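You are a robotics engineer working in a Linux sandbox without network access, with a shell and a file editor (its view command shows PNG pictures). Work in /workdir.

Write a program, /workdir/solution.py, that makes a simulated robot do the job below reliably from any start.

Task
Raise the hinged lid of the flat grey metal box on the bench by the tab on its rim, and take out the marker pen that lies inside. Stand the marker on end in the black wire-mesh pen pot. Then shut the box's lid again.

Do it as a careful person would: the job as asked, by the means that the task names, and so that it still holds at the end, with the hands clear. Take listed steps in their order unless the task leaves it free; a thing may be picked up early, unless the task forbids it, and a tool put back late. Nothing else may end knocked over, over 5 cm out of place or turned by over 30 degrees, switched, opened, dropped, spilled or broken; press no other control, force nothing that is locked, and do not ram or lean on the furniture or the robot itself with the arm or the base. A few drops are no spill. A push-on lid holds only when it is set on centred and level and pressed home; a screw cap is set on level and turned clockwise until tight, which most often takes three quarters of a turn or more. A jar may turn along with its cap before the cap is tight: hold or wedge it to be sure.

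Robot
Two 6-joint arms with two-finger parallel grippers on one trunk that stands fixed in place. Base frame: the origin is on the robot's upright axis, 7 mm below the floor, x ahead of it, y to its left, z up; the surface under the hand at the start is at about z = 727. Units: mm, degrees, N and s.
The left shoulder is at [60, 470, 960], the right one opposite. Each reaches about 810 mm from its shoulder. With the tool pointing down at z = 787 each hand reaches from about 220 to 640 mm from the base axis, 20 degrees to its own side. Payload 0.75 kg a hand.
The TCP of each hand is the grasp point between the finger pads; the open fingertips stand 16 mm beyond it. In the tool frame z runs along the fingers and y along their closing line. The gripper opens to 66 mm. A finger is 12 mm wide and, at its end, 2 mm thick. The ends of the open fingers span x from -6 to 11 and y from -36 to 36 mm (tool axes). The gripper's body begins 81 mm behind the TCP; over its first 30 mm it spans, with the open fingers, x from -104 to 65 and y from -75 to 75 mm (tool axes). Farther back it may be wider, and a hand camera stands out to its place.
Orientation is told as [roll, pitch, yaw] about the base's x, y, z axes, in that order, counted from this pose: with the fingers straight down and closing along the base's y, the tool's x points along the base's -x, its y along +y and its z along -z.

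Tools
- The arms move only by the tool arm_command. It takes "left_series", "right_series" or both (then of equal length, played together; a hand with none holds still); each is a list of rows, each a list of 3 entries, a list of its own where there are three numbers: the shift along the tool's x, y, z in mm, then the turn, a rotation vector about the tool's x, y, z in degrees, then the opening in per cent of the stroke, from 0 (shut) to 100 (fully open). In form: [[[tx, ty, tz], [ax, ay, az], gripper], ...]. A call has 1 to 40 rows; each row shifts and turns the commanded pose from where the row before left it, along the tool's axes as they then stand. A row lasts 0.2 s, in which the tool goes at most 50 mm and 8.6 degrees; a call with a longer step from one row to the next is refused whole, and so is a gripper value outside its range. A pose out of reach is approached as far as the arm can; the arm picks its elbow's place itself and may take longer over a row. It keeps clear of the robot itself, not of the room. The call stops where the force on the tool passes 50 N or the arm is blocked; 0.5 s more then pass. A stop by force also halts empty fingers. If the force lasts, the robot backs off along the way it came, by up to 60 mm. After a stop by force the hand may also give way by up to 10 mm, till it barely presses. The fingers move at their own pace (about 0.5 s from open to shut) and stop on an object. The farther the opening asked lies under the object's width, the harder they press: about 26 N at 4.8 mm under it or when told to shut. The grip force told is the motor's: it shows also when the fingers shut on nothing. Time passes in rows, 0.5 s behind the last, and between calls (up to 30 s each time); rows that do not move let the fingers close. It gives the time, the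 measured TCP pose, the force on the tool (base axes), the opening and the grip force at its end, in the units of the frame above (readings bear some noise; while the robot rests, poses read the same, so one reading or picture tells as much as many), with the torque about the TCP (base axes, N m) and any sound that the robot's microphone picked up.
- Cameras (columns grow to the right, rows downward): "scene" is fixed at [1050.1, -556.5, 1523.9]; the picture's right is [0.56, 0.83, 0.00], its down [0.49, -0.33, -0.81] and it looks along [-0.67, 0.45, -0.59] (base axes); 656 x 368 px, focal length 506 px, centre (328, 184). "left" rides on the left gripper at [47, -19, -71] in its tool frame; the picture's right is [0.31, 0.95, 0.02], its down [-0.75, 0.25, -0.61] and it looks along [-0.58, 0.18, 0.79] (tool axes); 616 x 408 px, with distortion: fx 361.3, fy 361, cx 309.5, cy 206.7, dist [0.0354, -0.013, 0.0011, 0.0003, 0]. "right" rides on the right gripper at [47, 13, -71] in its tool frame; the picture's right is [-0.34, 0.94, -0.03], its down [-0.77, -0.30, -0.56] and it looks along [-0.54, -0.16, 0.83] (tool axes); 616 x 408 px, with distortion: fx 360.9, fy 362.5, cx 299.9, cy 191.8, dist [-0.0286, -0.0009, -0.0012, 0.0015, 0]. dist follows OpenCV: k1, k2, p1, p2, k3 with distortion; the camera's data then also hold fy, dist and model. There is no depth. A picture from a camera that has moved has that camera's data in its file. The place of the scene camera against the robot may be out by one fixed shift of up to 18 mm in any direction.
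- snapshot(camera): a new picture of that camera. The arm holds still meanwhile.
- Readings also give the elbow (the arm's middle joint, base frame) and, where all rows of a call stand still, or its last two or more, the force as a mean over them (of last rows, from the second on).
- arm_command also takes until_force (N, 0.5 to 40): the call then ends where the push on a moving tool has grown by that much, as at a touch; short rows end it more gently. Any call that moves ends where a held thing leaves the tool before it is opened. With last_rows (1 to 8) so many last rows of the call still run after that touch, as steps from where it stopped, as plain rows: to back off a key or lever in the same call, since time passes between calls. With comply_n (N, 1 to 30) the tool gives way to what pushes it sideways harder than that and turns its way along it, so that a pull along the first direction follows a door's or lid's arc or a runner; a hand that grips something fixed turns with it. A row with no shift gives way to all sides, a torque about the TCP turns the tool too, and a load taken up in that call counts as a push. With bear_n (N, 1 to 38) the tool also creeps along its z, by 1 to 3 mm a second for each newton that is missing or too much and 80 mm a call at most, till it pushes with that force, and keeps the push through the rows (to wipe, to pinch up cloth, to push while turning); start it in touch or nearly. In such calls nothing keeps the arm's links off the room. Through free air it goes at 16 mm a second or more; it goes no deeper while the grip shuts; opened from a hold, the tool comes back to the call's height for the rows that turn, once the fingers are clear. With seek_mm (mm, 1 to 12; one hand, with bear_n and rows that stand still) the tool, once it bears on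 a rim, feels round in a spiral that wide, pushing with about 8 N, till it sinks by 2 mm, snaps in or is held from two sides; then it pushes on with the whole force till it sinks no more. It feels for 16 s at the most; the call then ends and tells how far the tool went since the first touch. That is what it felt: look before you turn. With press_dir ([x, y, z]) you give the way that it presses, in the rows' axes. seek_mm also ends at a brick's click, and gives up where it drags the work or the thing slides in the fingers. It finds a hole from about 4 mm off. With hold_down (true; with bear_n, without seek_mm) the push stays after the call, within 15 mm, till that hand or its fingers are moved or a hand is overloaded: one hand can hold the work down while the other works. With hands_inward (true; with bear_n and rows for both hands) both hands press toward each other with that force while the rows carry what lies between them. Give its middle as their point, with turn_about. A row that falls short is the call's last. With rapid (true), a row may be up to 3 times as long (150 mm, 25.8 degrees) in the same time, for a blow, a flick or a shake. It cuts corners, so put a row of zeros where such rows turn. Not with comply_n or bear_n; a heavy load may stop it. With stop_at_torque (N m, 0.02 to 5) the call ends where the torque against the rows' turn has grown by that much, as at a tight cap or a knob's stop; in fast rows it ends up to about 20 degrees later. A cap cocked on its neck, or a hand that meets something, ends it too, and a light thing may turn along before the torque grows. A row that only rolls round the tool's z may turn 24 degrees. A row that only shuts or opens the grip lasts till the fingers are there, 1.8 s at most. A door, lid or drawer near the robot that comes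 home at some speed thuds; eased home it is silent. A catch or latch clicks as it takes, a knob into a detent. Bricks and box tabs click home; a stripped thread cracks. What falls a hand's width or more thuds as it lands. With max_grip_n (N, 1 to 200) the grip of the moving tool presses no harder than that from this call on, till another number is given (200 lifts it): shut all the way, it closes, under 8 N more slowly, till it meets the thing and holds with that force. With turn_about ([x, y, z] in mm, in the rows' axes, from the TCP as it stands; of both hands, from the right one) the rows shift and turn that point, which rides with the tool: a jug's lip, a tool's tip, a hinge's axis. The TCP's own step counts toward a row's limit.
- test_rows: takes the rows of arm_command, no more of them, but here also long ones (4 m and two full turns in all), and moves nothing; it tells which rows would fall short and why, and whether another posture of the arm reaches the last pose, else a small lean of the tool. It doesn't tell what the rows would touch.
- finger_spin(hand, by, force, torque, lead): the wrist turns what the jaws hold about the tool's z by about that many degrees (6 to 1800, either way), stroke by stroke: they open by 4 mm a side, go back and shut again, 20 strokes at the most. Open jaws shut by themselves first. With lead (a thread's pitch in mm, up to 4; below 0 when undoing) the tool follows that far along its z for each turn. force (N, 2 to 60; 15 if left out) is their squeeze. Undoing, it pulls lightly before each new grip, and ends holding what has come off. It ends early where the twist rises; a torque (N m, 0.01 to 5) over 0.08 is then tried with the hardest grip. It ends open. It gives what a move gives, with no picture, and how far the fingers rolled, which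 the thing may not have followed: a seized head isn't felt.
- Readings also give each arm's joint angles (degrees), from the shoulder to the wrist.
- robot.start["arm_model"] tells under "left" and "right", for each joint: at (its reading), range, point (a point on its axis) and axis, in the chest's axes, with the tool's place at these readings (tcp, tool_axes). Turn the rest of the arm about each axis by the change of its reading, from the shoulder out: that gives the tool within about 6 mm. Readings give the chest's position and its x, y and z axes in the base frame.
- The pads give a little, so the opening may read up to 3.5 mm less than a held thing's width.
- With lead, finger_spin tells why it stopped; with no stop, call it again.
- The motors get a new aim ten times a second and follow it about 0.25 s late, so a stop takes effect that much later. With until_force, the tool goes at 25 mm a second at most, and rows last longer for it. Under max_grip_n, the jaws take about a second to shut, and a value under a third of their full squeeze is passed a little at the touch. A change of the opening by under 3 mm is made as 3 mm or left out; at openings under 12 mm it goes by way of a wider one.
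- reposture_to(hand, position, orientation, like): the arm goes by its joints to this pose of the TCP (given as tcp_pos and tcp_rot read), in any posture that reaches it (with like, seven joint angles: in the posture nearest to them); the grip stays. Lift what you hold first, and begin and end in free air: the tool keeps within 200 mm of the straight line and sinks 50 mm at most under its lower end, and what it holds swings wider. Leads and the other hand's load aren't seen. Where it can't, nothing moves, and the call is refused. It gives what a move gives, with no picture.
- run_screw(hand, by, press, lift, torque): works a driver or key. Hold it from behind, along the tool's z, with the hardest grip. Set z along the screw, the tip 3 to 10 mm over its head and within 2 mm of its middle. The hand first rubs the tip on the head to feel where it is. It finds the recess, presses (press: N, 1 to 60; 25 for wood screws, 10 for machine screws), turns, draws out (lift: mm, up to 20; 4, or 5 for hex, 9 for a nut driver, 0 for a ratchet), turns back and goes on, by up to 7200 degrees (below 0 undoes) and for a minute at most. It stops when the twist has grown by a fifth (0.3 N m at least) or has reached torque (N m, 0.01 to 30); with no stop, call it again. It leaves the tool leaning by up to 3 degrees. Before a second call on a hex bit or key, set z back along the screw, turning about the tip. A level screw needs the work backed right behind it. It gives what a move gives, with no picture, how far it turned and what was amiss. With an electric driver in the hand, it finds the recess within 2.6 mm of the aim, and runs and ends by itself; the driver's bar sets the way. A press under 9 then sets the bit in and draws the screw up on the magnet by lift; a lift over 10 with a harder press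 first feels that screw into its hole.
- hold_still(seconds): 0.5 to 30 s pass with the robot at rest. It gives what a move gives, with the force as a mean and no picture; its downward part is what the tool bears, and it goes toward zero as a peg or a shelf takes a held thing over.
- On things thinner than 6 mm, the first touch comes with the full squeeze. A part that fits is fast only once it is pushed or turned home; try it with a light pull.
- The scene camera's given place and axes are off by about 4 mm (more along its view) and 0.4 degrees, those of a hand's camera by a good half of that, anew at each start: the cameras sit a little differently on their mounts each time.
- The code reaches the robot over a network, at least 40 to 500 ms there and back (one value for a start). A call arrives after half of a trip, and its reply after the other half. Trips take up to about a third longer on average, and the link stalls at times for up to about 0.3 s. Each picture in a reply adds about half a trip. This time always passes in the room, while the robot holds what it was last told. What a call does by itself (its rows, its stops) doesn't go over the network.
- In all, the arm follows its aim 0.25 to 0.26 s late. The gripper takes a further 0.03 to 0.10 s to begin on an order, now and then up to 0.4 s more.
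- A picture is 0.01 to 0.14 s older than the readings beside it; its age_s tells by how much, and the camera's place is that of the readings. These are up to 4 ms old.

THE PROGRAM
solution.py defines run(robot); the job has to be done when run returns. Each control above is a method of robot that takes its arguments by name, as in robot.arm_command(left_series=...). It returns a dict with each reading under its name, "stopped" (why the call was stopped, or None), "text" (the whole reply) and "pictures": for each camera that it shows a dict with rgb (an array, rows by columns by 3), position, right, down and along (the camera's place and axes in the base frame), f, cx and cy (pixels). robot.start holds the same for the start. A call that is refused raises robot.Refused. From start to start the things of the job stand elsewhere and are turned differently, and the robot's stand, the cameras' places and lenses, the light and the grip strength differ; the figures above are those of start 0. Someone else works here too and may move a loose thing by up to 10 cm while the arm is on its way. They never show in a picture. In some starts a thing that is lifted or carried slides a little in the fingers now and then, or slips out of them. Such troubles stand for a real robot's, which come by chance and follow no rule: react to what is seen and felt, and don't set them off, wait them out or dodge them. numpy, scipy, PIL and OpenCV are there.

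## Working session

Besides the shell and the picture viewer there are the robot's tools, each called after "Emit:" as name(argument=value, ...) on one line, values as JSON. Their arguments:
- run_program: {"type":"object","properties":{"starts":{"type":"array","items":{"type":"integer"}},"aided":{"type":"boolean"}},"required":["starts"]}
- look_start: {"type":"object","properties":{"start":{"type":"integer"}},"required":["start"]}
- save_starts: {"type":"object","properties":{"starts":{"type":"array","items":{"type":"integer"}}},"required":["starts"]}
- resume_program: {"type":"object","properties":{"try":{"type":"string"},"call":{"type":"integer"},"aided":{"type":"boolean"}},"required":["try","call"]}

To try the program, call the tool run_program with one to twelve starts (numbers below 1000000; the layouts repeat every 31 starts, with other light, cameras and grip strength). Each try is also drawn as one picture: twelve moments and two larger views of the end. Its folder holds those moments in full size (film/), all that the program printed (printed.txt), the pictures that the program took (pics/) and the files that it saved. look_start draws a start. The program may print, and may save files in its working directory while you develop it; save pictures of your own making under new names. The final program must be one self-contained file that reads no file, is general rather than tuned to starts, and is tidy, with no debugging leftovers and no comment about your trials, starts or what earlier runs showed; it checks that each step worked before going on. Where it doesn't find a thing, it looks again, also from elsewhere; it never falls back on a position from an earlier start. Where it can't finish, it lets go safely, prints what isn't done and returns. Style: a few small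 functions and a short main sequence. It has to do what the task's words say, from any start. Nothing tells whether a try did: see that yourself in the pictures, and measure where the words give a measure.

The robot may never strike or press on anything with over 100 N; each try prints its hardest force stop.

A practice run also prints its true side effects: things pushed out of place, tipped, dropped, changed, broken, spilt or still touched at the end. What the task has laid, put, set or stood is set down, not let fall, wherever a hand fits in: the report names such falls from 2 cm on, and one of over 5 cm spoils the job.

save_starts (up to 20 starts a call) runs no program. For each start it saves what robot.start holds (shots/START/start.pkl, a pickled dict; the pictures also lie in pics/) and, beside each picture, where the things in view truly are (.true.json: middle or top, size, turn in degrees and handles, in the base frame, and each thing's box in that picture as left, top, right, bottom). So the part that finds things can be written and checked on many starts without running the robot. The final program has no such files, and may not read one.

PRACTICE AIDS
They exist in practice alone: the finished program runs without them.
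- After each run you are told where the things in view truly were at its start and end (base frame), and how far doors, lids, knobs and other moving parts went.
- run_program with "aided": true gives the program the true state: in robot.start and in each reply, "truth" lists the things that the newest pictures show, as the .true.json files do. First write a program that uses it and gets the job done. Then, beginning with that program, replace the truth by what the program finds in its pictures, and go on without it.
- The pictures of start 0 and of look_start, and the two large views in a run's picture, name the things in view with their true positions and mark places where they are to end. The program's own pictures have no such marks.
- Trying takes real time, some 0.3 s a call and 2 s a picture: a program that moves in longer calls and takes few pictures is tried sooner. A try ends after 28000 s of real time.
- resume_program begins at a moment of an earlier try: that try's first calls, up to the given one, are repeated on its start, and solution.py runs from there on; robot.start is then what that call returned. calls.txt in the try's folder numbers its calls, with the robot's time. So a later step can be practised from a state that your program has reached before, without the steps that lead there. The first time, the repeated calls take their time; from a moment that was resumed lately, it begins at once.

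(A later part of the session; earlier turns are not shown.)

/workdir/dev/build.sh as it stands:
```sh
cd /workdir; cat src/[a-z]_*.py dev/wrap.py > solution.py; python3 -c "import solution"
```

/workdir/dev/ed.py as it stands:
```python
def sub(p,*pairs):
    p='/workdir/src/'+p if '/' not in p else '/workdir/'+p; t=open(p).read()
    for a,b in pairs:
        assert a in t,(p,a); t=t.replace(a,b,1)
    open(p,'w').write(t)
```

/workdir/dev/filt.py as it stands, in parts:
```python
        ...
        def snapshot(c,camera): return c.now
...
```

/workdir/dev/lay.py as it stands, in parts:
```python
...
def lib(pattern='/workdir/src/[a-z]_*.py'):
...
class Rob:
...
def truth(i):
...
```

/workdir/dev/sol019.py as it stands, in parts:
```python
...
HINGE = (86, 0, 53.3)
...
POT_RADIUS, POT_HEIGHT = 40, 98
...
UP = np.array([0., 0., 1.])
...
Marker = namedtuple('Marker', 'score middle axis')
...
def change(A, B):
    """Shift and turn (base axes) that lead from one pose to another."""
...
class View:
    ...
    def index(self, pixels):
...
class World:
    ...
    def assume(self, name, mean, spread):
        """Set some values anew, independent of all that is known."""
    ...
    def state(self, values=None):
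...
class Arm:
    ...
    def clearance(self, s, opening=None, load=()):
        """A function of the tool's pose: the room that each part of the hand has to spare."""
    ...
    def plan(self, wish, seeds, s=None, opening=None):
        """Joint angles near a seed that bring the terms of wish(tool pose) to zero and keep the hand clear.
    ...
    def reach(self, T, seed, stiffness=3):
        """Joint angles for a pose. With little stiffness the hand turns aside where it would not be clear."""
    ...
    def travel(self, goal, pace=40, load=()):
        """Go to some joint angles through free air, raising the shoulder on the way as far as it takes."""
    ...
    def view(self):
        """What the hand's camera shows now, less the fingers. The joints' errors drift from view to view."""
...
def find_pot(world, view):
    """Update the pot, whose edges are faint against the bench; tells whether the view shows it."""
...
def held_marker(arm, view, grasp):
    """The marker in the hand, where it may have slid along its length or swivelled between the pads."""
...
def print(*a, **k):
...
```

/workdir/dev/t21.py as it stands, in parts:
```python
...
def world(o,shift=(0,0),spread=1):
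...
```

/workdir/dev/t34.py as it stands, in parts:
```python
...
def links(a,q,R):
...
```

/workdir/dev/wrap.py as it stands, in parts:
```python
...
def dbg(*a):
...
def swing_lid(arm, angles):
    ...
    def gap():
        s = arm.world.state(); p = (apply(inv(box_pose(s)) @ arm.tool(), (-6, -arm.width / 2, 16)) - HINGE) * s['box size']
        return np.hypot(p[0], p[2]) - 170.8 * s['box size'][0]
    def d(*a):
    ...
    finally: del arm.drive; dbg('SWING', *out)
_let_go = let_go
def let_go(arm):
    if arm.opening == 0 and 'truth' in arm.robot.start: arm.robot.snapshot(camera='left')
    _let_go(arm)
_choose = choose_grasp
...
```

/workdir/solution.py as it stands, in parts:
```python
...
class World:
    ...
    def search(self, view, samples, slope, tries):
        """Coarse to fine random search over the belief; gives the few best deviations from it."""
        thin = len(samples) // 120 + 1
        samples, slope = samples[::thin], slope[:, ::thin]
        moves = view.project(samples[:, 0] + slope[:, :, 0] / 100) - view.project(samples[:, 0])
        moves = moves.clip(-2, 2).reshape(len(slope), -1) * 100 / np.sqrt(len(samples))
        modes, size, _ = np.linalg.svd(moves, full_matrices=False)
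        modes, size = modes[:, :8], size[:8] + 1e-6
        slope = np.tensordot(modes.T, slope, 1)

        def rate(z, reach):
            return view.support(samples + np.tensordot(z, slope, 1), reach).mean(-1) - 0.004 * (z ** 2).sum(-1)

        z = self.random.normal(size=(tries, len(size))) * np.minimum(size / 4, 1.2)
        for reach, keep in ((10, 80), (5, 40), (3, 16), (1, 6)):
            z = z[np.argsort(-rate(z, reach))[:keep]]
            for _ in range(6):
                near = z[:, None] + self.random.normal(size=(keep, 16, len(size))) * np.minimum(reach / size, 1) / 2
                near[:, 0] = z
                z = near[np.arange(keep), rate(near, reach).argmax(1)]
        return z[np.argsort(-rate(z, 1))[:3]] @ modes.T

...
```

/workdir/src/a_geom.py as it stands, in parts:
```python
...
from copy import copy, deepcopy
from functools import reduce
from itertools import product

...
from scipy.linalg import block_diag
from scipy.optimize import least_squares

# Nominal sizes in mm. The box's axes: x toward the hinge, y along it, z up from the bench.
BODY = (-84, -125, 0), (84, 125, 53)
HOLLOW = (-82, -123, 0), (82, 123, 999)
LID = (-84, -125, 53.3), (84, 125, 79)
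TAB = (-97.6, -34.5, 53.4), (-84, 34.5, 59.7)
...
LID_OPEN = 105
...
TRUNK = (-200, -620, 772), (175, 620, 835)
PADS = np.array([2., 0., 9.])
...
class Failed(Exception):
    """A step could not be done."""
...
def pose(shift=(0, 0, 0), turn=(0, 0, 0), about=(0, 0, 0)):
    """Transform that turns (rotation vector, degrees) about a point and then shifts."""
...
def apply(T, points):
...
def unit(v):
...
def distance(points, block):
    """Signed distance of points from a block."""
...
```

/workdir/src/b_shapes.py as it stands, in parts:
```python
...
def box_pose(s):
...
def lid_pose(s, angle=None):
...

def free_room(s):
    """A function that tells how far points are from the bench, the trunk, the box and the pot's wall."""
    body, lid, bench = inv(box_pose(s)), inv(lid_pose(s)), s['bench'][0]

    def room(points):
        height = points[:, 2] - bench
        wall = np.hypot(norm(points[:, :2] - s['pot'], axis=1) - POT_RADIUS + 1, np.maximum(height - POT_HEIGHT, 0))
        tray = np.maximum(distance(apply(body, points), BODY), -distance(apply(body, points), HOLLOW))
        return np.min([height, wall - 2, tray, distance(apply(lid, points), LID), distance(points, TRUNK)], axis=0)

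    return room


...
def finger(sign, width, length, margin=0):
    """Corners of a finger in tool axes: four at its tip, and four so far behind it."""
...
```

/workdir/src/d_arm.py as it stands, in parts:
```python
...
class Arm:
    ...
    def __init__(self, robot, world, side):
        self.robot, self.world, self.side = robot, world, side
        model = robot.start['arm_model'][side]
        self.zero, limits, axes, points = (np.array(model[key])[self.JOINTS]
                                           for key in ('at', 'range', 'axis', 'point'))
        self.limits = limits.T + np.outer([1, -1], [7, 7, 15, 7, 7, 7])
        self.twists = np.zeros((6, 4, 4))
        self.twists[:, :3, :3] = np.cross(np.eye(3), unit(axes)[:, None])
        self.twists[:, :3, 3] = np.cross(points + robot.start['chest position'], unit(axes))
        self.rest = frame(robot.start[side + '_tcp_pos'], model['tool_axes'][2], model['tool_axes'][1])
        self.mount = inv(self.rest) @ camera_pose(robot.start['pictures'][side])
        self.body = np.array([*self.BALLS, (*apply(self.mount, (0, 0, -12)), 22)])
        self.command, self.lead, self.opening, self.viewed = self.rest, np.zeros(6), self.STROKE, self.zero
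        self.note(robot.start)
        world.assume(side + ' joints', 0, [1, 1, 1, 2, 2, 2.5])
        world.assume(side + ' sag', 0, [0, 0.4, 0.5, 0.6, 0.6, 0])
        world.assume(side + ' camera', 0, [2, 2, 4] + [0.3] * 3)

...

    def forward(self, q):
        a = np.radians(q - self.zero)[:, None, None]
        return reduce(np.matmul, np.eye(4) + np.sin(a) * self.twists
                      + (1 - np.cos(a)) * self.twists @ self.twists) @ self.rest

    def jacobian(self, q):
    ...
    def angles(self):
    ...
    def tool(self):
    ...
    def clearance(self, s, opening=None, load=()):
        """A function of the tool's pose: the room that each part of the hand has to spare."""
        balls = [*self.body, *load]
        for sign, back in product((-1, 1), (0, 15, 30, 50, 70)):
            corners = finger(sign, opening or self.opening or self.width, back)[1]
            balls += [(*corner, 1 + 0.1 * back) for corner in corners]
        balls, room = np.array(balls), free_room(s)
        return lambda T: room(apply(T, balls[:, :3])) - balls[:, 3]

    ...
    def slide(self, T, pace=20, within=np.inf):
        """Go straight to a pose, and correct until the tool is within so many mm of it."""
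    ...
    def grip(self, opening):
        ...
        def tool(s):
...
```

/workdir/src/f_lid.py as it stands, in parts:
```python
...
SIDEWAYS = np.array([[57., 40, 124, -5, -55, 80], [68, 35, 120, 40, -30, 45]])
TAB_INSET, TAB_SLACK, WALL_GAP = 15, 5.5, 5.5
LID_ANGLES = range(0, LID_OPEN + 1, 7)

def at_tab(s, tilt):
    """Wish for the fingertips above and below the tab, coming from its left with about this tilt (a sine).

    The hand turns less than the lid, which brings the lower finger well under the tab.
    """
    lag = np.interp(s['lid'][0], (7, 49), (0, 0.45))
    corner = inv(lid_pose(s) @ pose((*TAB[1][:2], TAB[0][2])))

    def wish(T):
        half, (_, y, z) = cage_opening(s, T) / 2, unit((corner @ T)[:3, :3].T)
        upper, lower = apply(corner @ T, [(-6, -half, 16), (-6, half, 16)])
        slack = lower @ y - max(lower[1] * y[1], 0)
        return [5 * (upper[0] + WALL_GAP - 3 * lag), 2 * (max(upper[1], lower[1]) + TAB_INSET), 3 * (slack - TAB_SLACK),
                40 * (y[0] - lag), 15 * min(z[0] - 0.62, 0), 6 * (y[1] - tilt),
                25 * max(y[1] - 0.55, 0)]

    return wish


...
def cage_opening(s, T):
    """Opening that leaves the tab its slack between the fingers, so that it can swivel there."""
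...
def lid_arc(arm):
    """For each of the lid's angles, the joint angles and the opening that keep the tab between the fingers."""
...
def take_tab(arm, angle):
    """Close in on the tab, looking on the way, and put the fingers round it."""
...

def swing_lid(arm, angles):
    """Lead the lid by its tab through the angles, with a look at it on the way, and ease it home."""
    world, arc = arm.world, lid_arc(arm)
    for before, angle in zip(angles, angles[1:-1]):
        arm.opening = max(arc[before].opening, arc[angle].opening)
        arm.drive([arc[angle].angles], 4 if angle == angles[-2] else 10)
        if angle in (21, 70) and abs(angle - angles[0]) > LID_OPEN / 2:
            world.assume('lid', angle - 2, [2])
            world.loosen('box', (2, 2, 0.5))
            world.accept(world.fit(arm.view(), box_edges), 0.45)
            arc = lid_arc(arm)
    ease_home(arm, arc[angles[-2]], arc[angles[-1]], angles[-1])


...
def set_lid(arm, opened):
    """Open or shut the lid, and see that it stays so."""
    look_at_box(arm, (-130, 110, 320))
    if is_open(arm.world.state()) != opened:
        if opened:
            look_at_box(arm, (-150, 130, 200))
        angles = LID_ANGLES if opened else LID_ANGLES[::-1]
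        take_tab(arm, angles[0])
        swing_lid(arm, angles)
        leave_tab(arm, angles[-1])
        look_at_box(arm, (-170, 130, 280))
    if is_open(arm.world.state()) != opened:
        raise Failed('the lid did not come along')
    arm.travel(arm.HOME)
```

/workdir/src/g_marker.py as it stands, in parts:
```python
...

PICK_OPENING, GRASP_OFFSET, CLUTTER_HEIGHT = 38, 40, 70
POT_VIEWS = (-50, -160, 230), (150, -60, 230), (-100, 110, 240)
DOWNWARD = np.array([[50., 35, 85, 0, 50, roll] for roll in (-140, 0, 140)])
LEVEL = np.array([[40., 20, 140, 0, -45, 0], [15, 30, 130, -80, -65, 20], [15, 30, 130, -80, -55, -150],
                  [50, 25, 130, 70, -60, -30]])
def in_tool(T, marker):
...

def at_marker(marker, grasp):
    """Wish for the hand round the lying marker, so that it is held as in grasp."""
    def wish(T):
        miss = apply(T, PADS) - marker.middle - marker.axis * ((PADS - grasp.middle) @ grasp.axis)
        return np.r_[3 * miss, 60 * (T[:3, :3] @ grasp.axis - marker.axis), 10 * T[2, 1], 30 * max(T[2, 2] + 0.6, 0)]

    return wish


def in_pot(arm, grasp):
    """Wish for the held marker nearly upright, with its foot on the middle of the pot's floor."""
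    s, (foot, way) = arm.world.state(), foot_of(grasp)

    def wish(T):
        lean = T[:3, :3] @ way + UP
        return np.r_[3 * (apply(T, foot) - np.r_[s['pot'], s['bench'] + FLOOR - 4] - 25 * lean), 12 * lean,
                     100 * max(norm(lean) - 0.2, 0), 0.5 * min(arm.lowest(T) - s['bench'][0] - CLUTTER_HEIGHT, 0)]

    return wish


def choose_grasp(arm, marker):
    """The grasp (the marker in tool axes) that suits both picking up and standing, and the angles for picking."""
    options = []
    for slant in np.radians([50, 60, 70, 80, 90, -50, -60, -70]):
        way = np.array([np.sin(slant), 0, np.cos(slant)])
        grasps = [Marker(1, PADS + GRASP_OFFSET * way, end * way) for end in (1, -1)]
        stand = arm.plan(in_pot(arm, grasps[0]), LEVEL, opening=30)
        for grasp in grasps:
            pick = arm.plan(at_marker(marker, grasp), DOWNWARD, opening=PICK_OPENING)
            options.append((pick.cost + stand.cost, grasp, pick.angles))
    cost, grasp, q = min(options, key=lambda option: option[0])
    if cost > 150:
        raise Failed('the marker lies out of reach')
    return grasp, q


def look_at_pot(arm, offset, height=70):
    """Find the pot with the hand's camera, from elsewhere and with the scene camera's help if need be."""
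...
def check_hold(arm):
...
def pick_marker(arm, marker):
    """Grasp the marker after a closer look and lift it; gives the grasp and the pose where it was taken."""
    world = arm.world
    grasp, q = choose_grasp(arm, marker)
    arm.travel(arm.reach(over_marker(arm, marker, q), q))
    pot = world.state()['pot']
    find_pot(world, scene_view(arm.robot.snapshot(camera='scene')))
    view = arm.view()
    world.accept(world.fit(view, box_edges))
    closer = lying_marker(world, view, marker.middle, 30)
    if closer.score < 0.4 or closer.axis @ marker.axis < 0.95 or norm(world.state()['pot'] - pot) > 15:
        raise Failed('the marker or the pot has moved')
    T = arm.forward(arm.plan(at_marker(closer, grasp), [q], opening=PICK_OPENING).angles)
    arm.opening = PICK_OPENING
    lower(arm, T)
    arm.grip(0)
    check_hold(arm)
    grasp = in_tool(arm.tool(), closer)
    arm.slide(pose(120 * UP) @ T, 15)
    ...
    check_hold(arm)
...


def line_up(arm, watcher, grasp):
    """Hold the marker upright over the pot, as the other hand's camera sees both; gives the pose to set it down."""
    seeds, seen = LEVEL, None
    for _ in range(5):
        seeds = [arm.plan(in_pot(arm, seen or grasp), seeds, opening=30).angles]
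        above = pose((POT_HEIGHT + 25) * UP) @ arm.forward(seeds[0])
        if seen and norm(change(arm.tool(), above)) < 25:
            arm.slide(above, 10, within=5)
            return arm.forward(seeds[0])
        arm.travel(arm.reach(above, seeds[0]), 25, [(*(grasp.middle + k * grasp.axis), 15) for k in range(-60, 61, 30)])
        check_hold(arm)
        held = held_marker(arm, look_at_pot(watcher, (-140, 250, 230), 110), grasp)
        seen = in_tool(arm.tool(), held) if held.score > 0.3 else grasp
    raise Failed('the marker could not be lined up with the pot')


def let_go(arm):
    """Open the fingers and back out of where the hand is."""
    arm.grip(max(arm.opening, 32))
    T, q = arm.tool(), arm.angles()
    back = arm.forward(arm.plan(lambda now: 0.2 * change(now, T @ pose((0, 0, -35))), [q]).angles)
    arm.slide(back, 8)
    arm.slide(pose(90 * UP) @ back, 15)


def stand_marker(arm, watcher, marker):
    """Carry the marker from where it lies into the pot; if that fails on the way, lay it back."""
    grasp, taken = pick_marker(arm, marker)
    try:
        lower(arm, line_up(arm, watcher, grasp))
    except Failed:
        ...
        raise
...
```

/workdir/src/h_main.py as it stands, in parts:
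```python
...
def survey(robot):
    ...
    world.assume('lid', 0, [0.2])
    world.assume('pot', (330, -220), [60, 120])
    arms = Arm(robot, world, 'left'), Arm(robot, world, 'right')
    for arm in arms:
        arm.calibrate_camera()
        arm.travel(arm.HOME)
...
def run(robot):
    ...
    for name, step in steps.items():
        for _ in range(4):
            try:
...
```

```bash
cd /workdir/dev && python3 - <<'E'
from ed import sub
sub('d_arm.py',
("        self.robot, self.world, self.side = robot, world, side\n","        self.robot, self.world, self.side, self.partner = robot, world, side, None\n"),
("""        self.twists = np.zeros((6, 4, 4))
""","""        self.pivots, self.twists = points + robot.start['chest position'], np.zeros((6, 4, 4))
"""),
("np.cross(points + robot.start['chest position'], unit(axes))","np.cross(self.pivots, unit(axes))"),
("""    def forward(self, q):
        a = np.radians(q - self.zero)[:, None, None]
        return reduce(np.matmul, np.eye(4) + np.sin(a) * self.twists
                      + (1 - np.cos(a)) * self.twists @ self.twists) @ self.rest
""",'''    def links(self, q):
        """How each link has moved since the start."""
        a = np.radians(q - self.zero)[:, None, None]
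        turns = np.eye(4) + np.sin(a) * self.twists + (1 - np.cos(a)) * self.twists @ self.twists
        return list(accumulate(turns, np.matmul))

    def forward(self, q):
        return self.links(q)[-1] @ self.rest

    def spine(self):
        """Points along the arm as it stands, from the elbow to the fingers."""
        corners = [*map(apply, self.links(self.joints), self.pivots), self.forward(self.joints)[:3, 3]]
        return np.linspace(corners[2:-1], corners[3:], 4).reshape(-1, 3)
'''),
("""        balls, room = np.array(balls), free_room(s)
""","""        balls, room = np.array(balls), free_room(s, self.partner.spine())
"""))
sub('a_geom.py',("from functools import reduce\nfrom itertools import product","from itertools import accumulate, product"),
("from scipy.optimize import least_squares\n","from scipy.optimize import least_squares\nfrom scipy.spatial.distance import cdist\n"),
("PADS =","ARM_BERTH = 110\nPADS ="))
sub('b_shapes.py',('''def free_room(s):
    """A function that tells how far points are from the bench, the trunk, the box and the pot's wall."""''','''def free_room(s, other_arm):
    """A function that tells how far points are from the bench, the pot's wall, the box and the rest of the robot."""'''),
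("        return np.min([height, wall - 2, tray, distance(apply(lid, points), LID), distance(points, TRUNK)], axis=0)",
"""        return np.min([height, wall - 2, tray, distance(apply(lid, points), LID), distance(points, TRUNK),
                       cdist(points, other_arm).min(1) - ARM_BERTH], axis=0)"""))
sub('h_main.py',("""    for arm in arms:
        arm.calibrate""","""    for arm, partner in zip(arms, arms[::-1]):
        arm.partner = partner
        arm.calibrate"""),
("    world.assume('pot',","    world.assume('bite', 0, [0])\n    world.assume('pot',"))
sub('f_lid.py',("TAB_INSET, TAB_SLACK, WALL_GAP = 15, 5.5, 5.5","TAB_INSET, TAB_SLACK = 15, 5.5"),
('''def at_tab(s, tilt):''','''def fingertips(s, T, opening):
    """The upper and the lower fingertip in the lid's axes, from where the tab's left end meets the lid."""
    return apply(inv(lid_pose(s)) @ T, [(-6, -opening / 2, 16), (-6, opening / 2, 16)]) - (*TAB[1][:2], TAB[0][2])


def at_tab(s, tilt):'''),
('''    The hand turns less than the lid, which brings the lower finger well under the tab.
    """
    lag = np.interp(s['lid'][0], (7, 49), (0, 0.45))
    corner = inv(lid_pose(s) @ pose((*TAB[1][:2], TAB[0][2])))

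    def wish(T):
        half, (_, y, z) = cage_opening(s, T) / 2, unit((corner @ T)[:3, :3].T)
        upper, lower = apply(corner @ T, [(-6, -half, 16), (-6, half, 16)])
        slack = lower @ y - max(lower[1] * y[1], 0)
        return [5 * (upper[0] + WALL_GAP - 3 * lag), 2 * (max(upper[1], lower[1]) + TAB_INSET), 3 * (slack - TAB_SLACK),
                40 * (y[0] - lag), 15 * min(z[0] - 0.62, 0), 6 * (y[1] - tilt),
                25 * max(y[1] - 0.55, 0)]
''','''    The hand turns less than the lid, which brings the lower finger well under the tab.
    The upper one keeps a gap to the lid's wall, less the bite: what the wall proved farther away than it looks.
    """
    lag = np.interp(s['lid'][0], (7, 49), (0, 0.45))
    gap = np.interp(s['lid'][0], (28, 84), (4.5, 1)) - s['bite'][0]
    axes = unit(lid_pose(s)[:3, :3])

    def wish(T):
        _, y, z = T[:3, :3].T @ axes
        upper, lower = fingertips(s, T, cage_opening(s, T))
        slack = lower @ y - max(lower[1] * y[1], 0)
        return [5 * (upper[0] + gap), 2 * (max(upper[1], lower[1]) + TAB_INSET), 3 * (slack - TAB_SLACK),
                40 * (y[0] - lag), 15 * min(z[0] - 0.62, 0), 6 * (y[1] - tilt), 25 * max(y[1] - 0.55, 0)]
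'''),
('''def swing_lid(arm, angles):''','''def feel_lid(arm):
    """With the fingers round the open lid's tab, rest a fingertip on the lid's wall to learn where that is."""
    q, opening = lid_arc(arm)[LID_OPEN]
    arm.grip(opening)
    arm.slide(pose(13 * unit(lid_pose(arm.world.state())[:3, 0])) @ arm.forward(q), 3)
    upper, _ = fingertips(arm.world.state(), arm.tool(), arm.width)
    arm.world.assume('bite', np.clip(upper[0], -3, 10), [0])


def swing_lid(arm, angles):'''),
('''        take_tab(arm, angles[0])
''','''        take_tab(arm, angles[0])
        if not opened:
            feel_lid(arm)
'''),
('''        raise Failed('the lid did not come along')''','''        arm.world.assume('bite', arm.world.state()['bite'] + 3, [0])
        raise Failed('the lid did not come along')'''))
E
grep -n "lid" /workdir/src/b_shapes.py | head
```

```text
8:def lid_pose(s, angle=None):
9:    return box_pose(s) @ pose(turn=(0, s['lid'][0] if angle is None else angle, 0), about=HINGE)
13:    return [(box_pose(s), BODY), (lid_pose(s), LID), (lid_pose(s), TAB)]
18:    body, lid, bench = inv(box_pose(s)), inv(lid_pose(s)), s['bench'][0]
24:        return np.min([height, wall - 2, tray, distance(apply(lid, points), LID), distance(points, TRUNK),
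37:    return s['lid'][0] > LID_OPEN / 2
41:    return np.concatenate([apply(lid_pose(s), LID_EDGES)] + [apply(box_pose(s), BODY_EDGES)] * int(is_open(s)))
```

```bash
cd /workdir/dev && python3 - <<'E'
from ed import sub
sub('b_shapes.py',("""def lid_pose(s, angle=None):
    return box_pose(s) @ pose(turn=(0, s['lid'][0] if angle is None else angle, 0), about=HINGE)""","""def lid_pose(s):
    return box_pose(s) @ pose(turn=(0, s['lid'][0], 0), about=HINGE)"""))
s=open('/workdir/src/g_marker.py').read()
a=s.index('def line_up('); b=s.index('def let_go(')
s=s[:a]+'''def line_up(arm, watcher, grasp):
    """Hold the marker upright over the pot, as the other hand's camera sees both; gives the pose to set it down."""
    seeds, seen = LEVEL, None
    load = [(*(grasp.middle + k * grasp.axis), 15) for k in range(-60, 61, 30)]
    for _ in range(5):
        seeds = [arm.plan(in_pot(arm, seen or grasp), seeds, opening=30).angles]
        above = pose(OVER_POT * UP) @ arm.forward(seeds[0])
        if seen and norm(change(arm.tool(), above)) < 25:
            arm.slide(above, 10, within=5)
            return arm.forward(seeds[0])
        arm.travel(arm.reach(above, seeds[0]), 25, load)
        check_hold(arm)
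        held = held_marker(arm, look_at_pot(watcher, (-140, 250, 230), 110), grasp)
        seen = in_tool(arm.tool(), held) if held.score > 0.3 else grasp
    raise Failed('the marker could not be lined up with the pot')


def insert_marker(arm, watcher, grasp):
    """Lower the marker onto the pot's floor, and see that the pot is still round it."""
    for _ in range(3):
        T, pot = line_up(arm, watcher, grasp), arm.world.state()['pot']
        lower(arm, T)
        if find_pot(arm.world, watcher.view()) and norm(arm.world.state()['pot'] - pot) < 20:
            return
        arm.slide(pose(OVER_POT * UP) @ T, 15)
    raise Failed('the pot is not round the marker')


'''+s[b:]
s=s.replace("        lower(arm, line_up(arm, watcher, grasp))","        insert_marker(arm, watcher, grasp)")
s=s.replace("PICK_OPENING, GRASP_OFFSET, CLUTTER_HEIGHT = 38, 40, 70","PICK_OPENING, GRASP_OFFSET, CLUTTER_HEIGHT, OVER_POT = 38, 40, 70, POT_HEIGHT + 25")
open('/workdir/src/g_marker.py','w').write(s)
sub('g_marker.py',('''    """Wish for the hand round the lying marker, so that it is held as in grasp."""''','''    """Wish for the hand round the lying marker, to hold it as in grasp. Next to a wall it may be off centre."""'''),
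("        return np.r_[3 * miss, 60 * (T[:3, :3] @ grasp.axis - marker.axis), 10 * T[2, 1], 30 * max(T[2, 2] + 0.6, 0)]",
"""        return np.r_[miss @ T[:3, :3] * (3, 0.4, 3), 60 * (T[:3, :3] @ grasp.axis - marker.axis), 10 * T[2, 1],
                     30 * max(T[2, 2] + 0.6, 0)]"""))
s=open('lay.py').read()
s+='''
def setup(g,i,lid=0):
    r=Rob(i); w=g['World'](); t=truth(i); t['bite']=np.zeros(1); t['lid'][0]=lid
    for k,v in t.items(): w.assume(k,v,[1e-3]*len(v))
    L,R=g['Arm'](r,w,'left'),g['Arm'](r,w,'right'); L.partner,R.partner=R,L; L.joints=L.HOME.copy(); R.joints=R.HOME.copy(); return w,L,R
'''
open('lay.py','w').write(s)
E
cat > t35.py <<'E'
from lay import *
__import__('cv2').setNumThreads(1)
g=lib(); globals().update(g)
i=int(sys.argv[1]); w,L,R=setup(g,i,105); s=w.state(); k=s['box size'][0]
for x,y,yaw in ((0,0,90),(-82+9/k,0,90),(82-9/k,0,90),(-60,40,90),(-82+9/k,50,90),(82-9/k,-50,90),(0,123-9/k,0),(0,-123+9/k,0),(0,50,30),(0,0,0)):
    B=box_pose(s); m=Marker(1,apply(B,(x,y,0))+13*UP,unit(B[:3,:3]@[np.cos(np.radians(yaw)),np.sin(np.radians(yaw)),0])); t0=time.process_time()
    try: grasp,q=choose_grasp(R,m)
    except Failed as e: print(x,y,yaw,e); continue
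    T=R.forward(q); tips=apply(T,np.concatenate([finger(sg,PICK_OPENING,0)[0] for sg in (-1,1)]))[:,2]-s['bench']-4
    print('%d %d %d'%(x,y,yaw),q.round(),'ax',grasp.axis,'miss',in_tool(T,m).middle-grasp.middle,'roll %.0f'%np.degrees(np.arcsin(T[2,1])),'clr %.0f'%R.clearance(s,PICK_OPENING)(T).min(),'tips',tips[:4].min().round(),tips[4:].min().round(),'t%.0f'%(time.process_time()-t0))
E
(python3 t35.py 0 > /tmp/a.txt & python3 t35.py 22 > /tmp/b.txt; wait; cat /tmp/a.txt /tmp/b.txt)
```

```text
0 0 90 [ 46.  52.  71.  20.  45. 120.] ax [0.94 0.   0.34] miss [ 0.    0.01 -0.01] roll 0 clr 4 tips 1.0 1.0 t2
-72 0 90 [ 55.  47.  79.   8.  46. 136.] ax [0.98 0.   0.17] miss [ 0.  0. -0.] roll 0 clr 4 tips 1.0 1.0 t2
72 0 90 [ 52.  55.  70. -34.  31. 163.] ax [0.98 0.   0.17] miss [-0.01 -0.29  0.07] roll 32 clr -5 tips -8.0 13.0 t2
-60 40 90 [ 56.  48.  81.  11.  31. 134.] ax [0.94 0.   0.34] miss [ 0.    1.42 -0.  ] roll 8 clr -3 tips -2.0 3.0 t2
-72 50 90 [ 54.  48.  82.  35.  32. 114.] ax [0.87 0.   0.5 ] miss [ 0.48 -0.02 -0.83] roll -0 clr -3 tips 1.0 1.0 t2
72 -50 90 [  37.   49.   93.  -72.  -19. -168.] ax [0.77 0.   0.64] miss [ 0.07  0.07 -0.15] roll 29 clr -5 tips -8.0 11.0 t2
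0 113 0 [ 71.  63.  62. -71.  28. -40.] ax [0.77 0.   0.64] miss [-0.25  4.23  0.97] roll -36 clr -6 tips 16.0 -7.0 t2
0 -113 0 [  58.   43.   89.  -29.   45. -106.] ax [0.94 0.   0.34] miss [ 0.03  0.41 -0.22] roll 6 clr -1 tips -2.0 3.0 t2
0 50 30 [  61.   55.   64.  -10.   42. -146.] ax [0.94 0.   0.34] miss [ 0.   -0.7  -0.08] roll -3 clr -2 tips 2.0 -0.0 t2
0 0 0 [  63.   56.   63.  -21.   53. -109.] ax [0.94 0.   0.34] miss [ 0.02 -0.02 -0.39] roll -1 clr -1 tips 1.0 1.0 t2
0 0 90 [ 53.  63.  57.  46.  39. 101.] ax [0.77 0.   0.64] miss [ 0.02  0.09 -0.02] roll 2 clr 3 tips -0.0 1.0 t2
-72 0 90 [ 62.  59.  58.  16.  48. 133.] ax [0.94 0.   0.34] miss [-0.    0.02  0.  ] roll 1 clr 3 tips 0.0 1.0 t2
72 0 90 [ 58.  63.  63. -56.   5.   4.] ax [-0.87  0.    0.5 ] miss [1.31 4.95 4.57] roll -40 clr -10 tips 18.0 -7.0 t3
-60 40 90 [ 63.  62.  56.  24.  38. 126.] ax [0.87 0.   0.5 ] miss [ 0.01  2.42 -0.01] roll 4 clr -2 tips -1.0 2.0 t2
-72 50 90 [ 64.  62.  54.  24.  39. 128.] ax [0.87 0.   0.5 ] miss [-0.03  0.14  0.05] roll 3 clr 0 tips -1.0 2.0 t2
72 -50 90 [ 55.  61.  58.  -5.  30. 134.] ax [0.94 0.   0.34] miss [-0.15  5.19  0.51] roll 25 clr -6 tips -9.0 8.0 t2
0 113.38461538461539 0 the marker lies out of reach
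0 -113 0 [  63.   57.   59.   -9.   57. -122.] ax [0.98 0.   0.17] miss [-0.   -0.03  0.  ] roll -1 clr 2 tips 2.0 1.0 t2
0 50 30 [  69.   63.   58.  -21.   18. -129.] ax [0.77 0.   0.64] miss [ 0.18 -0.02 -0.16] roll -15 clr -3 tips 6.0 -5.0 t2
0 0 0 [  68.   63.   52.   -8.   37. -114.] ax [0.94 0.   0.34] miss [-0.02  2.75 -0.54] roll -22 clr -4 tips 9.0 -6.0 t2
```

```bash
cd /workdir/dev && python3 - <<'E'
from ed import sub
s=open('/workdir/src/g_marker.py').read()
a=s.index('def at_marker('); b=s.index('def in_pot(')
s=s[:a]+'''def at_marker(s, marker, grasp):
    """Wish for the hand round the lying marker, to hold it as in grasp, with no wall between the fingers."""
    box = inv(box_pose(s))
    side = np.sign(distance(apply(box, marker.middle), WALLS))
    fingers = np.concatenate([finger(sign, PICK_OPENING, 40) for sign in (-1, 1)]).reshape(-1, 3)

    def wish(T):
        miss = apply(T, PADS) - marker.middle - marker.axis * ((PADS - grasp.middle) @ grasp.axis)
        return np.r_[3 * miss[2], 2 * miss @ marker.axis, 0.4 * miss, 60 * (T[:3, :3] @ grasp.axis - marker.axis),
                     15 * T[2, 1], 30 * max(T[2, 2] + 0.6, 0),
                     np.minimum(side * distance(apply(box @ T, fingers), WALLS) - 3, 0)]

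    return wish


'''+s[b:]
s=s.replace("at_marker(marker, grasp), DOWNWARD","at_marker(arm.world.state(), marker, grasp), DOWNWARD").replace("at_marker(closer, grasp)","at_marker(world.state(), closer, grasp)")
open('/workdir/src/g_marker.py','w').write(s)
sub('a_geom.py',("HOLLOW = (-82, -123, 0), (82, 123, 999)","WALLS = (-83, -124, -999), (83, 124, 999)"))
sub('b_shapes.py',("        tray = np.maximum(distance(apply(body, points), BODY), -distance(apply(body, points), HOLLOW))","        tray = np.maximum(distance(apply(body, points), BODY), -1 - distance(apply(body, points), WALLS))"))
E
(python3 t35.py 0 > /tmp/a.txt & python3 t35.py 22 > /tmp/b.txt; wait; cat /tmp/a.txt /tmp/b.txt)
```

```text
0 0 90 [ 46.  52.  70.  20.  45. 120.] ax [0.94 0.   0.34] miss [ 0.    0.01 -0.01] roll 0 clr 4 tips 1.0 1.0 t2
-72 0 90 [ 47.  61.  53.  23.  75. 128.] ax [0.98 0.   0.17] miss [ -0.88 -16.06   6.39] roll -21 clr -3 tips 9.0 -5.0 t2
72 0 90 [ 51.  55.  66. -15.  38. 147.] ax [0.98 0.   0.17] miss [-0.86 15.16  6.28] roll 22 clr -3 tips -6.0 9.0 t2
-60 40 90 [ 49.  59.  57.  28.  63. 125.] ax [0.94 0.   0.34] miss [-0.76 -9.82  2.51] roll -15 clr -1 tips 6.0 -4.0 t2
-72 50 90 [ 49.  63.  51.  30.  67. 126.] ax [0.94 0.   0.34] miss [ -1.79 -18.2    6.18] roll -18 clr -3 tips 7.0 -5.0 t2
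72 -50 90 [ 47.  49.  79. -15.  31. 144.] ax [0.98 0.   0.17] miss [-0.94 15.5   6.11] roll 22 clr -3 tips -6.0 9.0 t2
0 113 0 [  64.   62.   53.  -12.   38. -108.] ax [0.94 0.   0.34] miss [ -2.02 -17.23   6.39] roll -21 clr -3 tips 8.0 -6.0 t2
0 -113 0 [  62.   54.   70.  -30.   66. -109.] ax [0.94 0.   0.34] miss [-2.   17.44  6.28] roll 20 clr -3 tips -6.0 8.0 t2
0 50 30 [  61.   56.   63.  -11.   43. -145.] ax [0.94 0.   0.34] miss [-0.06 -1.34 -0.1 ] roll -2 clr -2 tips 1.0 0.0 t2
0 0 0 [  63.   56.   62.  -21.   53. -109.] ax [0.94 0.   0.34] miss [-0.09 -0.02 -0.4 ] roll -0 clr -1 tips 1.0 1.0 t2
0 0 90 [ 53.  63.  57.  46.  39. 101.] ax [0.77 0.   0.64] miss [ 0.02  0.2  -0.  ] roll 2 clr 3 tips -0.0 1.0 t2
-72 0 90 [ 54.  63.  58.  49.  48. 105.] ax [0.77 0.   0.64] miss [ -1.77 -23.71   3.42] roll -10 clr -3 tips 4.0 -3.0 t2
72 0 90 [ 58.  63.  57.   3.  20. 131.] ax [0.87 0.   0.5 ] miss [-3.03 13.04  7.14] roll 27 clr -6 tips -8.0 11.0 t2
-60 40 90 [ 58.  63.  57.  46.  35. 105.] ax [0.77 0.   0.64] miss [  0.28 -20.31  -0.06] roll 2 clr -3 tips -0.0 1.0 t2
-72 50 90 [ 60.  63.  57.  45.  30. -75.] ax [-0.77  0.    0.64] miss [-1.46 33.39 -2.05] roll -6 clr -2 tips 3.0 -2.0 t3
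72 -50 90 [ 57.  59.  61.  -9.  29. 140.] ax [0.94 0.   0.34] miss [-2.78 13.71  5.88] roll 26 clr -4 tips -7.0 10.0 t2
0 113.38461538461539 0 the marker lies out of reach
0 -113 0 [ 72.  63.  52. -34.  61.  76.] ax [-0.87  0.    0.5 ] miss [  1.6  -25.62   2.6 ] roll -7 clr -3 tips 3.0 -2.0 t2
0 50 30 [ 69.  63.  58. -25.  20.  54.] ax [-0.77  0.    0.64] miss [1.08 6.   1.17] roll 14 clr -3 tips -4.0 5.0 t2
0 0 0 [ 71.  63.  54. -30.  37.  85.] ax [-0.87  0.    0.5 ] miss [0.63 2.71 0.55] roll 18 clr -3 tips -5.0 7.0 t2
```

```bash
cd /workdir/dev && python3 - <<'E'
from ed import sub
sub('h_main.py',("for _ in range(4):","for _ in range(6):"))
sub('dev/wrap.py',("_let_go = let_go","""_feel = feel_lid
def feel_lid(arm):
    _feel(arm); dbg('CORR bite%+.1f' % arm.world.state()['bite'][0])
_let_go = let_go"""),("- 170.8 * s['box size'][0]","- 170.8 * s['box size'][0] + s['bite'][0]"),
("""    if arm.opening == 0 and 'truth' in arm.robot.start: arm.robot.snapshot(camera='left')
""",""))
E
sh build.sh && cp ../solution.py sol021.py
```

```text
(no output)
```

Emit:
run_program(starts=[11,10,3,13,15,18], aided=true)

```text
start 11: the program ran to its end; ended at 240 s after 92 calls; force stops 0; side effects: none; picture: runs/021_start11/film.png
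truly, at the start (base frame, mm): cash box lid middle [410.0, -12.0, 795.0], turned to -0.0 degrees (shut 0.0, open 105.0); pen pot top [386.0, -222.0, 721.0], turned -93.0 degrees; pen pot middle [386.0, -222.0, 766.0], turned -93.0 degrees; orange carrying handle middle [456.0, -402.0, 788.0], turned to -0.0 degrees (shut 0.0, open 95.0); craft case lid middle [445.0, -401.0, 776.0], turned to -0.0 degrees (shut 0.0, open 112.0); orange clasp middle [390.0, -397.0, 760.0], turned to -0.0 degrees (shut 0.0, open 80.0); cash box middle [414.0, -12.0, 745.0], turned -97.0 degrees; craft case middle [443.0, -401.0, 743.0], turned -94.0 degrees; card trimming middle [528.0, -349.0, 719.0], turned 62.0 degrees; card trimming middle [547.0, -339.0, 720.0], turned 27.0 degrees; card trimming middle [540.0, -375.0, 719.0], turned -24.0 degrees; card trimming middle [555.0, -363.0, 720.0], turned -55.0 degrees; green film offcut middle [555.0, -370.0, 718.0], its own corners [[539.0, -350.0, 718.0], [545.0, -392.0, 717.0], [571.0, -390.0, 720.0], [565.0, -346.0, 717.0]], 100% lying open; card trimming middle [544.0, -390.0, 720.0], turned -20.0 degrees; coral blossom sprig middle [684.0, -102.0, 756.0], turned -20.0 degrees; lobed leaf sprig middle [731.0, -119.0, 792.0], turned -22.0 degrees
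truly, at the end (base frame, mm): cash box lid middle [417.0, -13.0, 795.0], turned to -0.0 degrees (shut 0.0, open 105.0); marker pen middle [400.0, -206.0, 788.0], turned 64.0 degrees; pen pot top [386.0, -222.0, 721.0], turned -93.0 degrees; orange carrying handle middle [456.0, -402.0, 788.0], turned to -0.0 degrees (shut 0.0, open 95.0); craft case lid middle [445.0, -401.0, 776.0], turned to -0.0 degrees (shut 0.0, open 112.0); craft case middle [443.0, -401.0, 743.0], turned -94.0 degrees; pen pot middle [386.0, -222.0, 766.0], turned -93.0 degrees
truly, parts that move: cash box lid turns from 0 (shut) to 105 (open) degrees: -0 at the start, -0 to 105 on the way, -0 at the end; orange carrying handle turns from 0 (shut) to 95 (open) degrees: -0 at the start, -0 to -0 on the way, -0 at the end; craft case lid turns from 0 (shut) to 112 (open) degrees: -0 at the start, -0 to -0 on the way, -0 at the end; orange clasp turns from 0 (shut) to 80 (open) degrees: -0 at the start, -0 to -0 on the way, -0 at the end

start 10: the program ran to its end; ended at 293 s after 115 calls; force stops 0; side effects: none; picture: runs/021_start10/film.png
truly, at the start (base frame, mm): cash box lid middle [382.0, 25.0, 804.0], turned to -0.0 degrees (shut 0.0, open 105.0); pen pot top [252.0, -333.0, 731.0], turned 60.0 degrees; cash box middle [386.0, 25.0, 755.0], turned -86.0 degrees; orange carrying handle middle [401.0, -424.0, 797.0], turned to -0.0 degrees (shut 0.0, open 95.0); craft case lid middle [396.0, -433.0, 786.0], turned to -0.0 degrees (shut 0.0, open 112.0); pen pot middle [252.0, -333.0, 776.0], turned 60.0 degrees; card trimming middle [529.0, -317.0, 729.0], turned 67.0 degrees; beige film offcut middle [518.0, -342.0, 727.0], its own corners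 [[510.0, -329.0, 727.0], [514.0, -358.0, 727.0], [527.0, -356.0, 727.0], [523.0, -327.0, 727.0]], 100% lying open; card trimming middle [548.0, -306.0, 729.0], turned 31.0 degrees; craft case middle [395.0, -435.0, 753.0], turned -30.0 degrees; pink film offcut middle [522.0, -374.0, 727.0], its own corners [[516.0, -366.0, 727.0], [518.0, -383.0, 727.0], [529.0, -381.0, 727.0], [526.0, -365.0, 727.0]], 100% lying open; card trimming middle [544.0, -342.0, 729.0], turned -19.0 degrees; card trimming middle [557.0, -329.0, 729.0], turned -51.0 degrees; green film offcut middle [558.0, -336.0, 728.0], its own corners [[540.0, -318.0, 728.0], [550.0, -359.0, 727.0], [576.0, -355.0, 730.0], [567.0, -312.0, 727.0]], 100% lying open; orange clasp middle [368.0, -481.0, 770.0], turned to -0.0 degrees (shut 0.0, open 80.0); cream film offcut middle [527.0, -395.0, 732.0], its own corners [[541.0, -396.0, 730.0], [520.0, -385.0, 732.0], [520.0, -390.0, 739.0], [539.0, -400.0, 737.0]], 86% lying open
truly, at the end (base frame, mm): cash box lid middle [382.0, 25.0, 804.0], turned to -0.0 degrees (shut 0.0, open 105.0); marker pen middle [263.0, -333.0, 799.0], turned 39.0 degrees; pen pot top [253.0, -330.0, 731.0], turned 65.0 degrees; orange carrying handle middle [401.0, -424.0, 797.0], turned to -0.0 degrees (shut 0.0, open 95.0); craft case lid middle [396.0, -433.0, 786.0], turned to -0.0 degrees (shut 0.0, open 112.0); orange clasp middle [368.0, -481.0, 770.0], turned to -0.0 degrees (shut 0.0, open 80.0); pen pot middle [253.0, -330.0, 776.0], turned 65.0 degrees; craft case middle [395.0, -435.0, 753.0], turned -30.0 degrees
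truly, parts that move: cash box lid turns from 0 (shut) to 105 (open) degrees: -0 at the start, -0 to 105 on the way, -0 at the end; orange carrying handle turns from 0 (shut) to 95 (open) degrees: -0 at the start, -0 to -0 on the way, -0 at the end; craft case lid turns from 0 (shut) to 112 (open) degrees: -0 at the start, -0 to -0 on the way, -0 at the end; orange clasp turns from 0 (shut) to 80 (open) degrees: -0 at the start, -0 to -0 on the way, -0 at the end

start 3: the program ran to its end; ended at 322 s after 107 calls; force stops 0; side effects: none; picture: runs/021_start3/film.png
truly, at the start (base frame, mm): cash box lid middle [380.0, 5.0, 788.0], turned to -0.0 degrees (shut 0.0, open 105.0); pen pot top [389.0, -196.0, 721.0], turned 71.0 degrees; pen pot middle [389.0, -196.0, 766.0], turned 71.0 degrees; orange carrying handle middle [427.0, -403.0, 787.0], turned to -0.0 degrees (shut 0.0, open 95.0); craft case lid middle [416.0, -404.0, 776.0], turned to -0.0 degrees (shut 0.0, open 112.0); orange clasp middle [361.0, -411.0, 760.0], turned to -0.0 degrees (shut 0.0, open 80.0); craft case middle [414.0, -404.0, 743.0], turned -83.0 degrees; card trimming middle [529.0, -311.0, 719.0], turned 68.0 degrees; beige film offcut middle [519.0, -337.0, 717.0], its own corners [[510.0, -323.0, 717.0], [514.0, -352.0, 717.0], [528.0, -350.0, 717.0], [523.0, -321.0, 717.0]], 100% lying open; card trimming middle [548.0, -299.0, 719.0], turned 33.0 degrees; cash box middle [383.0, 6.0, 742.0], turned -81.0 degrees; pink film offcut middle [523.0, -368.0, 717.0], its own corners [[516.0, -361.0, 717.0], [519.0, -377.0, 717.0], [530.0, -375.0, 717.0], [527.0, -359.0, 717.0]], 100% lying open; card trimming middle [544.0, -336.0, 719.0], turned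 -18.0 degrees; card trimming middle [557.0, -322.0, 719.0], turned -50.0 degrees; green film offcut middle [558.0, -330.0, 718.0], its own corners [[540.0, -311.0, 718.0], [551.0, -353.0, 717.0], [576.0, -348.0, 719.0], [566.0, -305.0, 717.0]], 100% lying open; card trimming middle [550.0, -350.0, 719.0], turned -16.0 degrees
truly, at the end (base frame, mm): cash box lid middle [505.0, 25.0, 845.0], turned to 105.0 degrees (shut 0.0, open 105.0); marker pen middle [384.0, 5.0, 730.0], turned -81.0 degrees; pen pot top [389.0, -196.0, 721.0], turned 71.0 degrees; orange carrying handle middle [427.0, -403.0, 787.0], turned to -0.0 degrees (shut 0.0, open 95.0); craft case lid middle [416.0, -404.0, 776.0], turned to -0.0 degrees (shut 0.0, open 112.0); craft case middle [414.0, -404.0, 743.0], turned -83.0 degrees; pen pot middle [389.0, -196.0, 766.0], turned 71.0 degrees
truly, parts that move: cash box lid turns from 0 (shut) to 105 (open) degrees: -0 at the start, -0 to 105 on the way, 105 at the end; orange carrying handle turns from 0 (shut) to 95 (open) degrees: -0 at the start, -0 to -0 on the way, -0 at the end; craft case lid turns from 0 (shut) to 112 (open) degrees: -0 at the start, -0 to -0 on the way, -0 at the end; orange clasp turns from 0 (shut) to 80 (open) degrees: -0 at the start, -0 to -0 on the way, -0 at the end
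trying to stand the marker in the pot: the marker or the pot has moved
trying to stand the marker in the pot: the marker or the pot has moved
trying to stand the marker in the pot: the marker or the pot has moved
trying to stand the marker in the pot: the marker or the pot has moved
trying to stand the marker in the pot: the marker or the pot has moved
trying to stand the marker in the pot: the marker or the pot has moved
not done: stand the marker in the pot

start 13: the program ran to its end; ended at 321 s after 122 calls; force stops 0; side effects: none; picture: runs/021_start13/film.png
truly, at the start (base frame, mm): cash box lid middle [399.0, 43.0, 799.0], turned to -0.0 degrees (shut 0.0, open 105.0); pen pot top [360.0, -224.0, 732.0], turned -21.0 degrees; cash box middle [403.0, 42.0, 753.0], turned -102.0 degrees; pen pot middle [360.0, -224.0, 777.0], turned -21.0 degrees; orange clasp middle [377.0, -372.0, 771.0], turned to -0.0 degrees (shut 0.0, open 80.0); orange carrying handle middle [436.0, -402.0, 798.0], turned to -0.0 degrees (shut 0.0, open 95.0); craft case lid middle [426.0, -397.0, 787.0], turned to -0.0 degrees (shut 0.0, open 112.0); craft case middle [425.0, -396.0, 754.0], turned -117.0 degrees; card trimming middle [535.0, -308.0, 729.0], turned 66.0 degrees; piece of cardboard middle [719.0, 177.0, 729.0], turned -91.0 degrees; card trimming middle [554.0, -297.0, 730.0], turned 30.0 degrees; beige film offcut middle [523.0, -333.0, 728.0], its own corners [[515.0, -319.0, 728.0], [518.0, -348.0, 728.0], [532.0, -346.0, 728.0], [528.0, -317.0, 728.0]], 100% lying open; white blossom sprig middle [706.0, 19.0, 765.0], turned 52.0 degrees; coral blossom sprig middle [678.0, -53.0, 766.0], turned -17.0 degrees; card trimming middle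 [549.0, -334.0, 730.0], turned -18.0 degrees; card trimming middle [562.0, -320.0, 730.0], turned -52.0 degrees
truly, at the end (base frame, mm): cash box lid middle [404.0, 39.0, 799.0], turned to -0.0 degrees (shut 0.0, open 105.0); marker pen middle [380.0, -227.0, 798.0], turned 28.0 degrees; pen pot top [361.0, -225.0, 732.0], turned -22.0 degrees; orange carrying handle middle [436.0, -402.0, 798.0], turned to -0.0 degrees (shut 0.0, open 95.0); craft case lid middle [426.0, -397.0, 787.0], turned to -0.0 degrees (shut 0.0, open 112.0); orange clasp middle [377.0, -372.0, 771.0], turned to -0.0 degrees (shut 0.0, open 80.0); craft case middle [425.0, -396.0, 754.0], turned -117.0 degrees; pen pot middle [361.0, -225.0, 777.0], turned -22.0 degrees
truly, parts that move: cash box lid turns from 0 (shut) to 105 (open) degrees: -0 at the start, -0 to 105 on the way, -0 at the end; orange clasp turns from 0 (shut) to 80 (open) degrees: -0 at the start, -0 to -0 on the way, -0 at the end; orange carrying handle turns from 0 (shut) to 95 (open) degrees: -0 at the start, -0 to -0 on the way, -0 at the end; craft case lid turns from 0 (shut) to 112 (open) degrees: -0 at the start, -0 to -0 on the way, -0 at the end
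trying to stand the marker in the pot: the marker is not in the fingers

start 15: the program ran to its end; ended at 338 s after 136 calls; force stops 0; side effects: none; picture: runs/021_start15/film.png
truly, at the start (base frame, mm): cash box lid middle [418.0, 71.0, 792.0], turned to -0.0 degrees (shut 0.0, open 105.0); cash box middle [421.0, 71.0, 745.0], turned -94.0 degrees; pen pot middle [305.0, -288.0, 768.0], turned 135.0 degrees; orange clasp middle [390.0, -367.0, 762.0], turned to -0.0 degrees (shut 0.0, open 80.0); craft case lid middle [445.0, -370.0, 778.0], turned to -0.0 degrees (shut 0.0, open 112.0)
truly, at the end (base frame, mm): cash box lid middle [419.0, 70.0, 792.0], turned to -0.0 degrees (shut 0.0, open 105.0); marker pen middle [287.0, -287.0, 789.0], turned 143.0 degrees; orange carrying handle middle [456.0, -370.0, 790.0], turned to -0.0 degrees (shut 0.0, open 95.0); craft case lid middle [445.0, -370.0, 778.0], turned to -0.0 degrees (shut 0.0, open 112.0); orange clasp middle [390.0, -367.0, 762.0], turned to -0.0 degrees (shut 0.0, open 80.0); pen pot middle [305.0, -288.0, 768.0], turned 135.0 degrees; craft case middle [444.0, -370.0, 745.0], turned -93.0 degrees
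truly, parts that move: cash box lid turns from 0 (shut) to 105 (open) degrees: -0 at the start, -0 to 105 on the way, -0 at the end; orange clasp turns from 0 (shut) to 80 (open) degrees: -0 at the start, -0 to -0 on the way, -0 at the end; craft case lid turns from 0 (shut) to 112 (open) degrees: -0 at the start, -0 to -0 on the way, -0 at the end; orange carrying handle turns from 0 (shut) to 95 (open) degrees: -0 at the start, -0 to -0 on the way, -0 at the end
trying to stand the marker in the pot: the marker is not in the fingers

start 18: the program ran to its end; ended at 252 s after 94 calls; force stops 0; side effects: none; picture: runs/021_start18/film.png
truly, at the start (base frame, mm): cash box lid middle [453.0, 41.0, 804.0], turned to -0.0 degrees (shut 0.0, open 105.0); pen pot top [346.0, -248.0, 730.0], turned 148.0 degrees; pen pot middle [346.0, -248.0, 775.0], turned 148.0 degrees; cash box middle [457.0, 42.0, 754.0], turned -78.0 degrees; orange clasp middle [415.0, -381.0, 769.0], turned to -0.0 degrees (shut 0.0, open 80.0); orange carrying handle middle [470.0, -417.0, 796.0], turned to -0.0 degrees (shut 0.0, open 95.0); craft case lid middle [461.0, -412.0, 785.0], turned to -0.0 degrees (shut 0.0, open 112.0); craft case middle [459.0, -410.0, 752.0], turned -123.0 degrees; card trimming middle [597.0, -299.0, 728.0], turned 66.0 degrees
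truly, at the end (base frame, mm): cash box lid middle [458.0, 43.0, 804.0], turned to -0.0 degrees (shut 0.0, open 105.0); marker pen middle [353.0, -255.0, 798.0], turned 39.0 degrees; orange carrying handle middle [470.0, -417.0, 796.0], turned to -0.0 degrees (shut 0.0, open 95.0); craft case lid middle [461.0, -412.0, 785.0], turned to -0.0 degrees (shut 0.0, open 112.0); orange clasp middle [415.0, -381.0, 769.0], turned to -0.0 degrees (shut 0.0, open 80.0); pen pot middle [346.0, -248.0, 775.0], turned 148.0 degrees; craft case middle [459.0, -410.0, 752.0], turned -123.0 degrees
truly, parts that move: cash box lid turns from 0 (shut) to 105 (open) degrees: -0 at the start, -0 to 105 on the way, -0 at the end; orange clasp turns from 0 (shut) to 80 (open) degrees: -0 at the start, -0 to -0 on the way, -0 at the end; orange carrying handle turns from 0 (shut) to 95 (open) degrees: -0 at the start, -0 to -0 on the way, -0 at the end; craft case lid turns from 0 (shut) to 112 (open) degrees: -0 at the start, -0 to -0 on the way, -0 at the end
```

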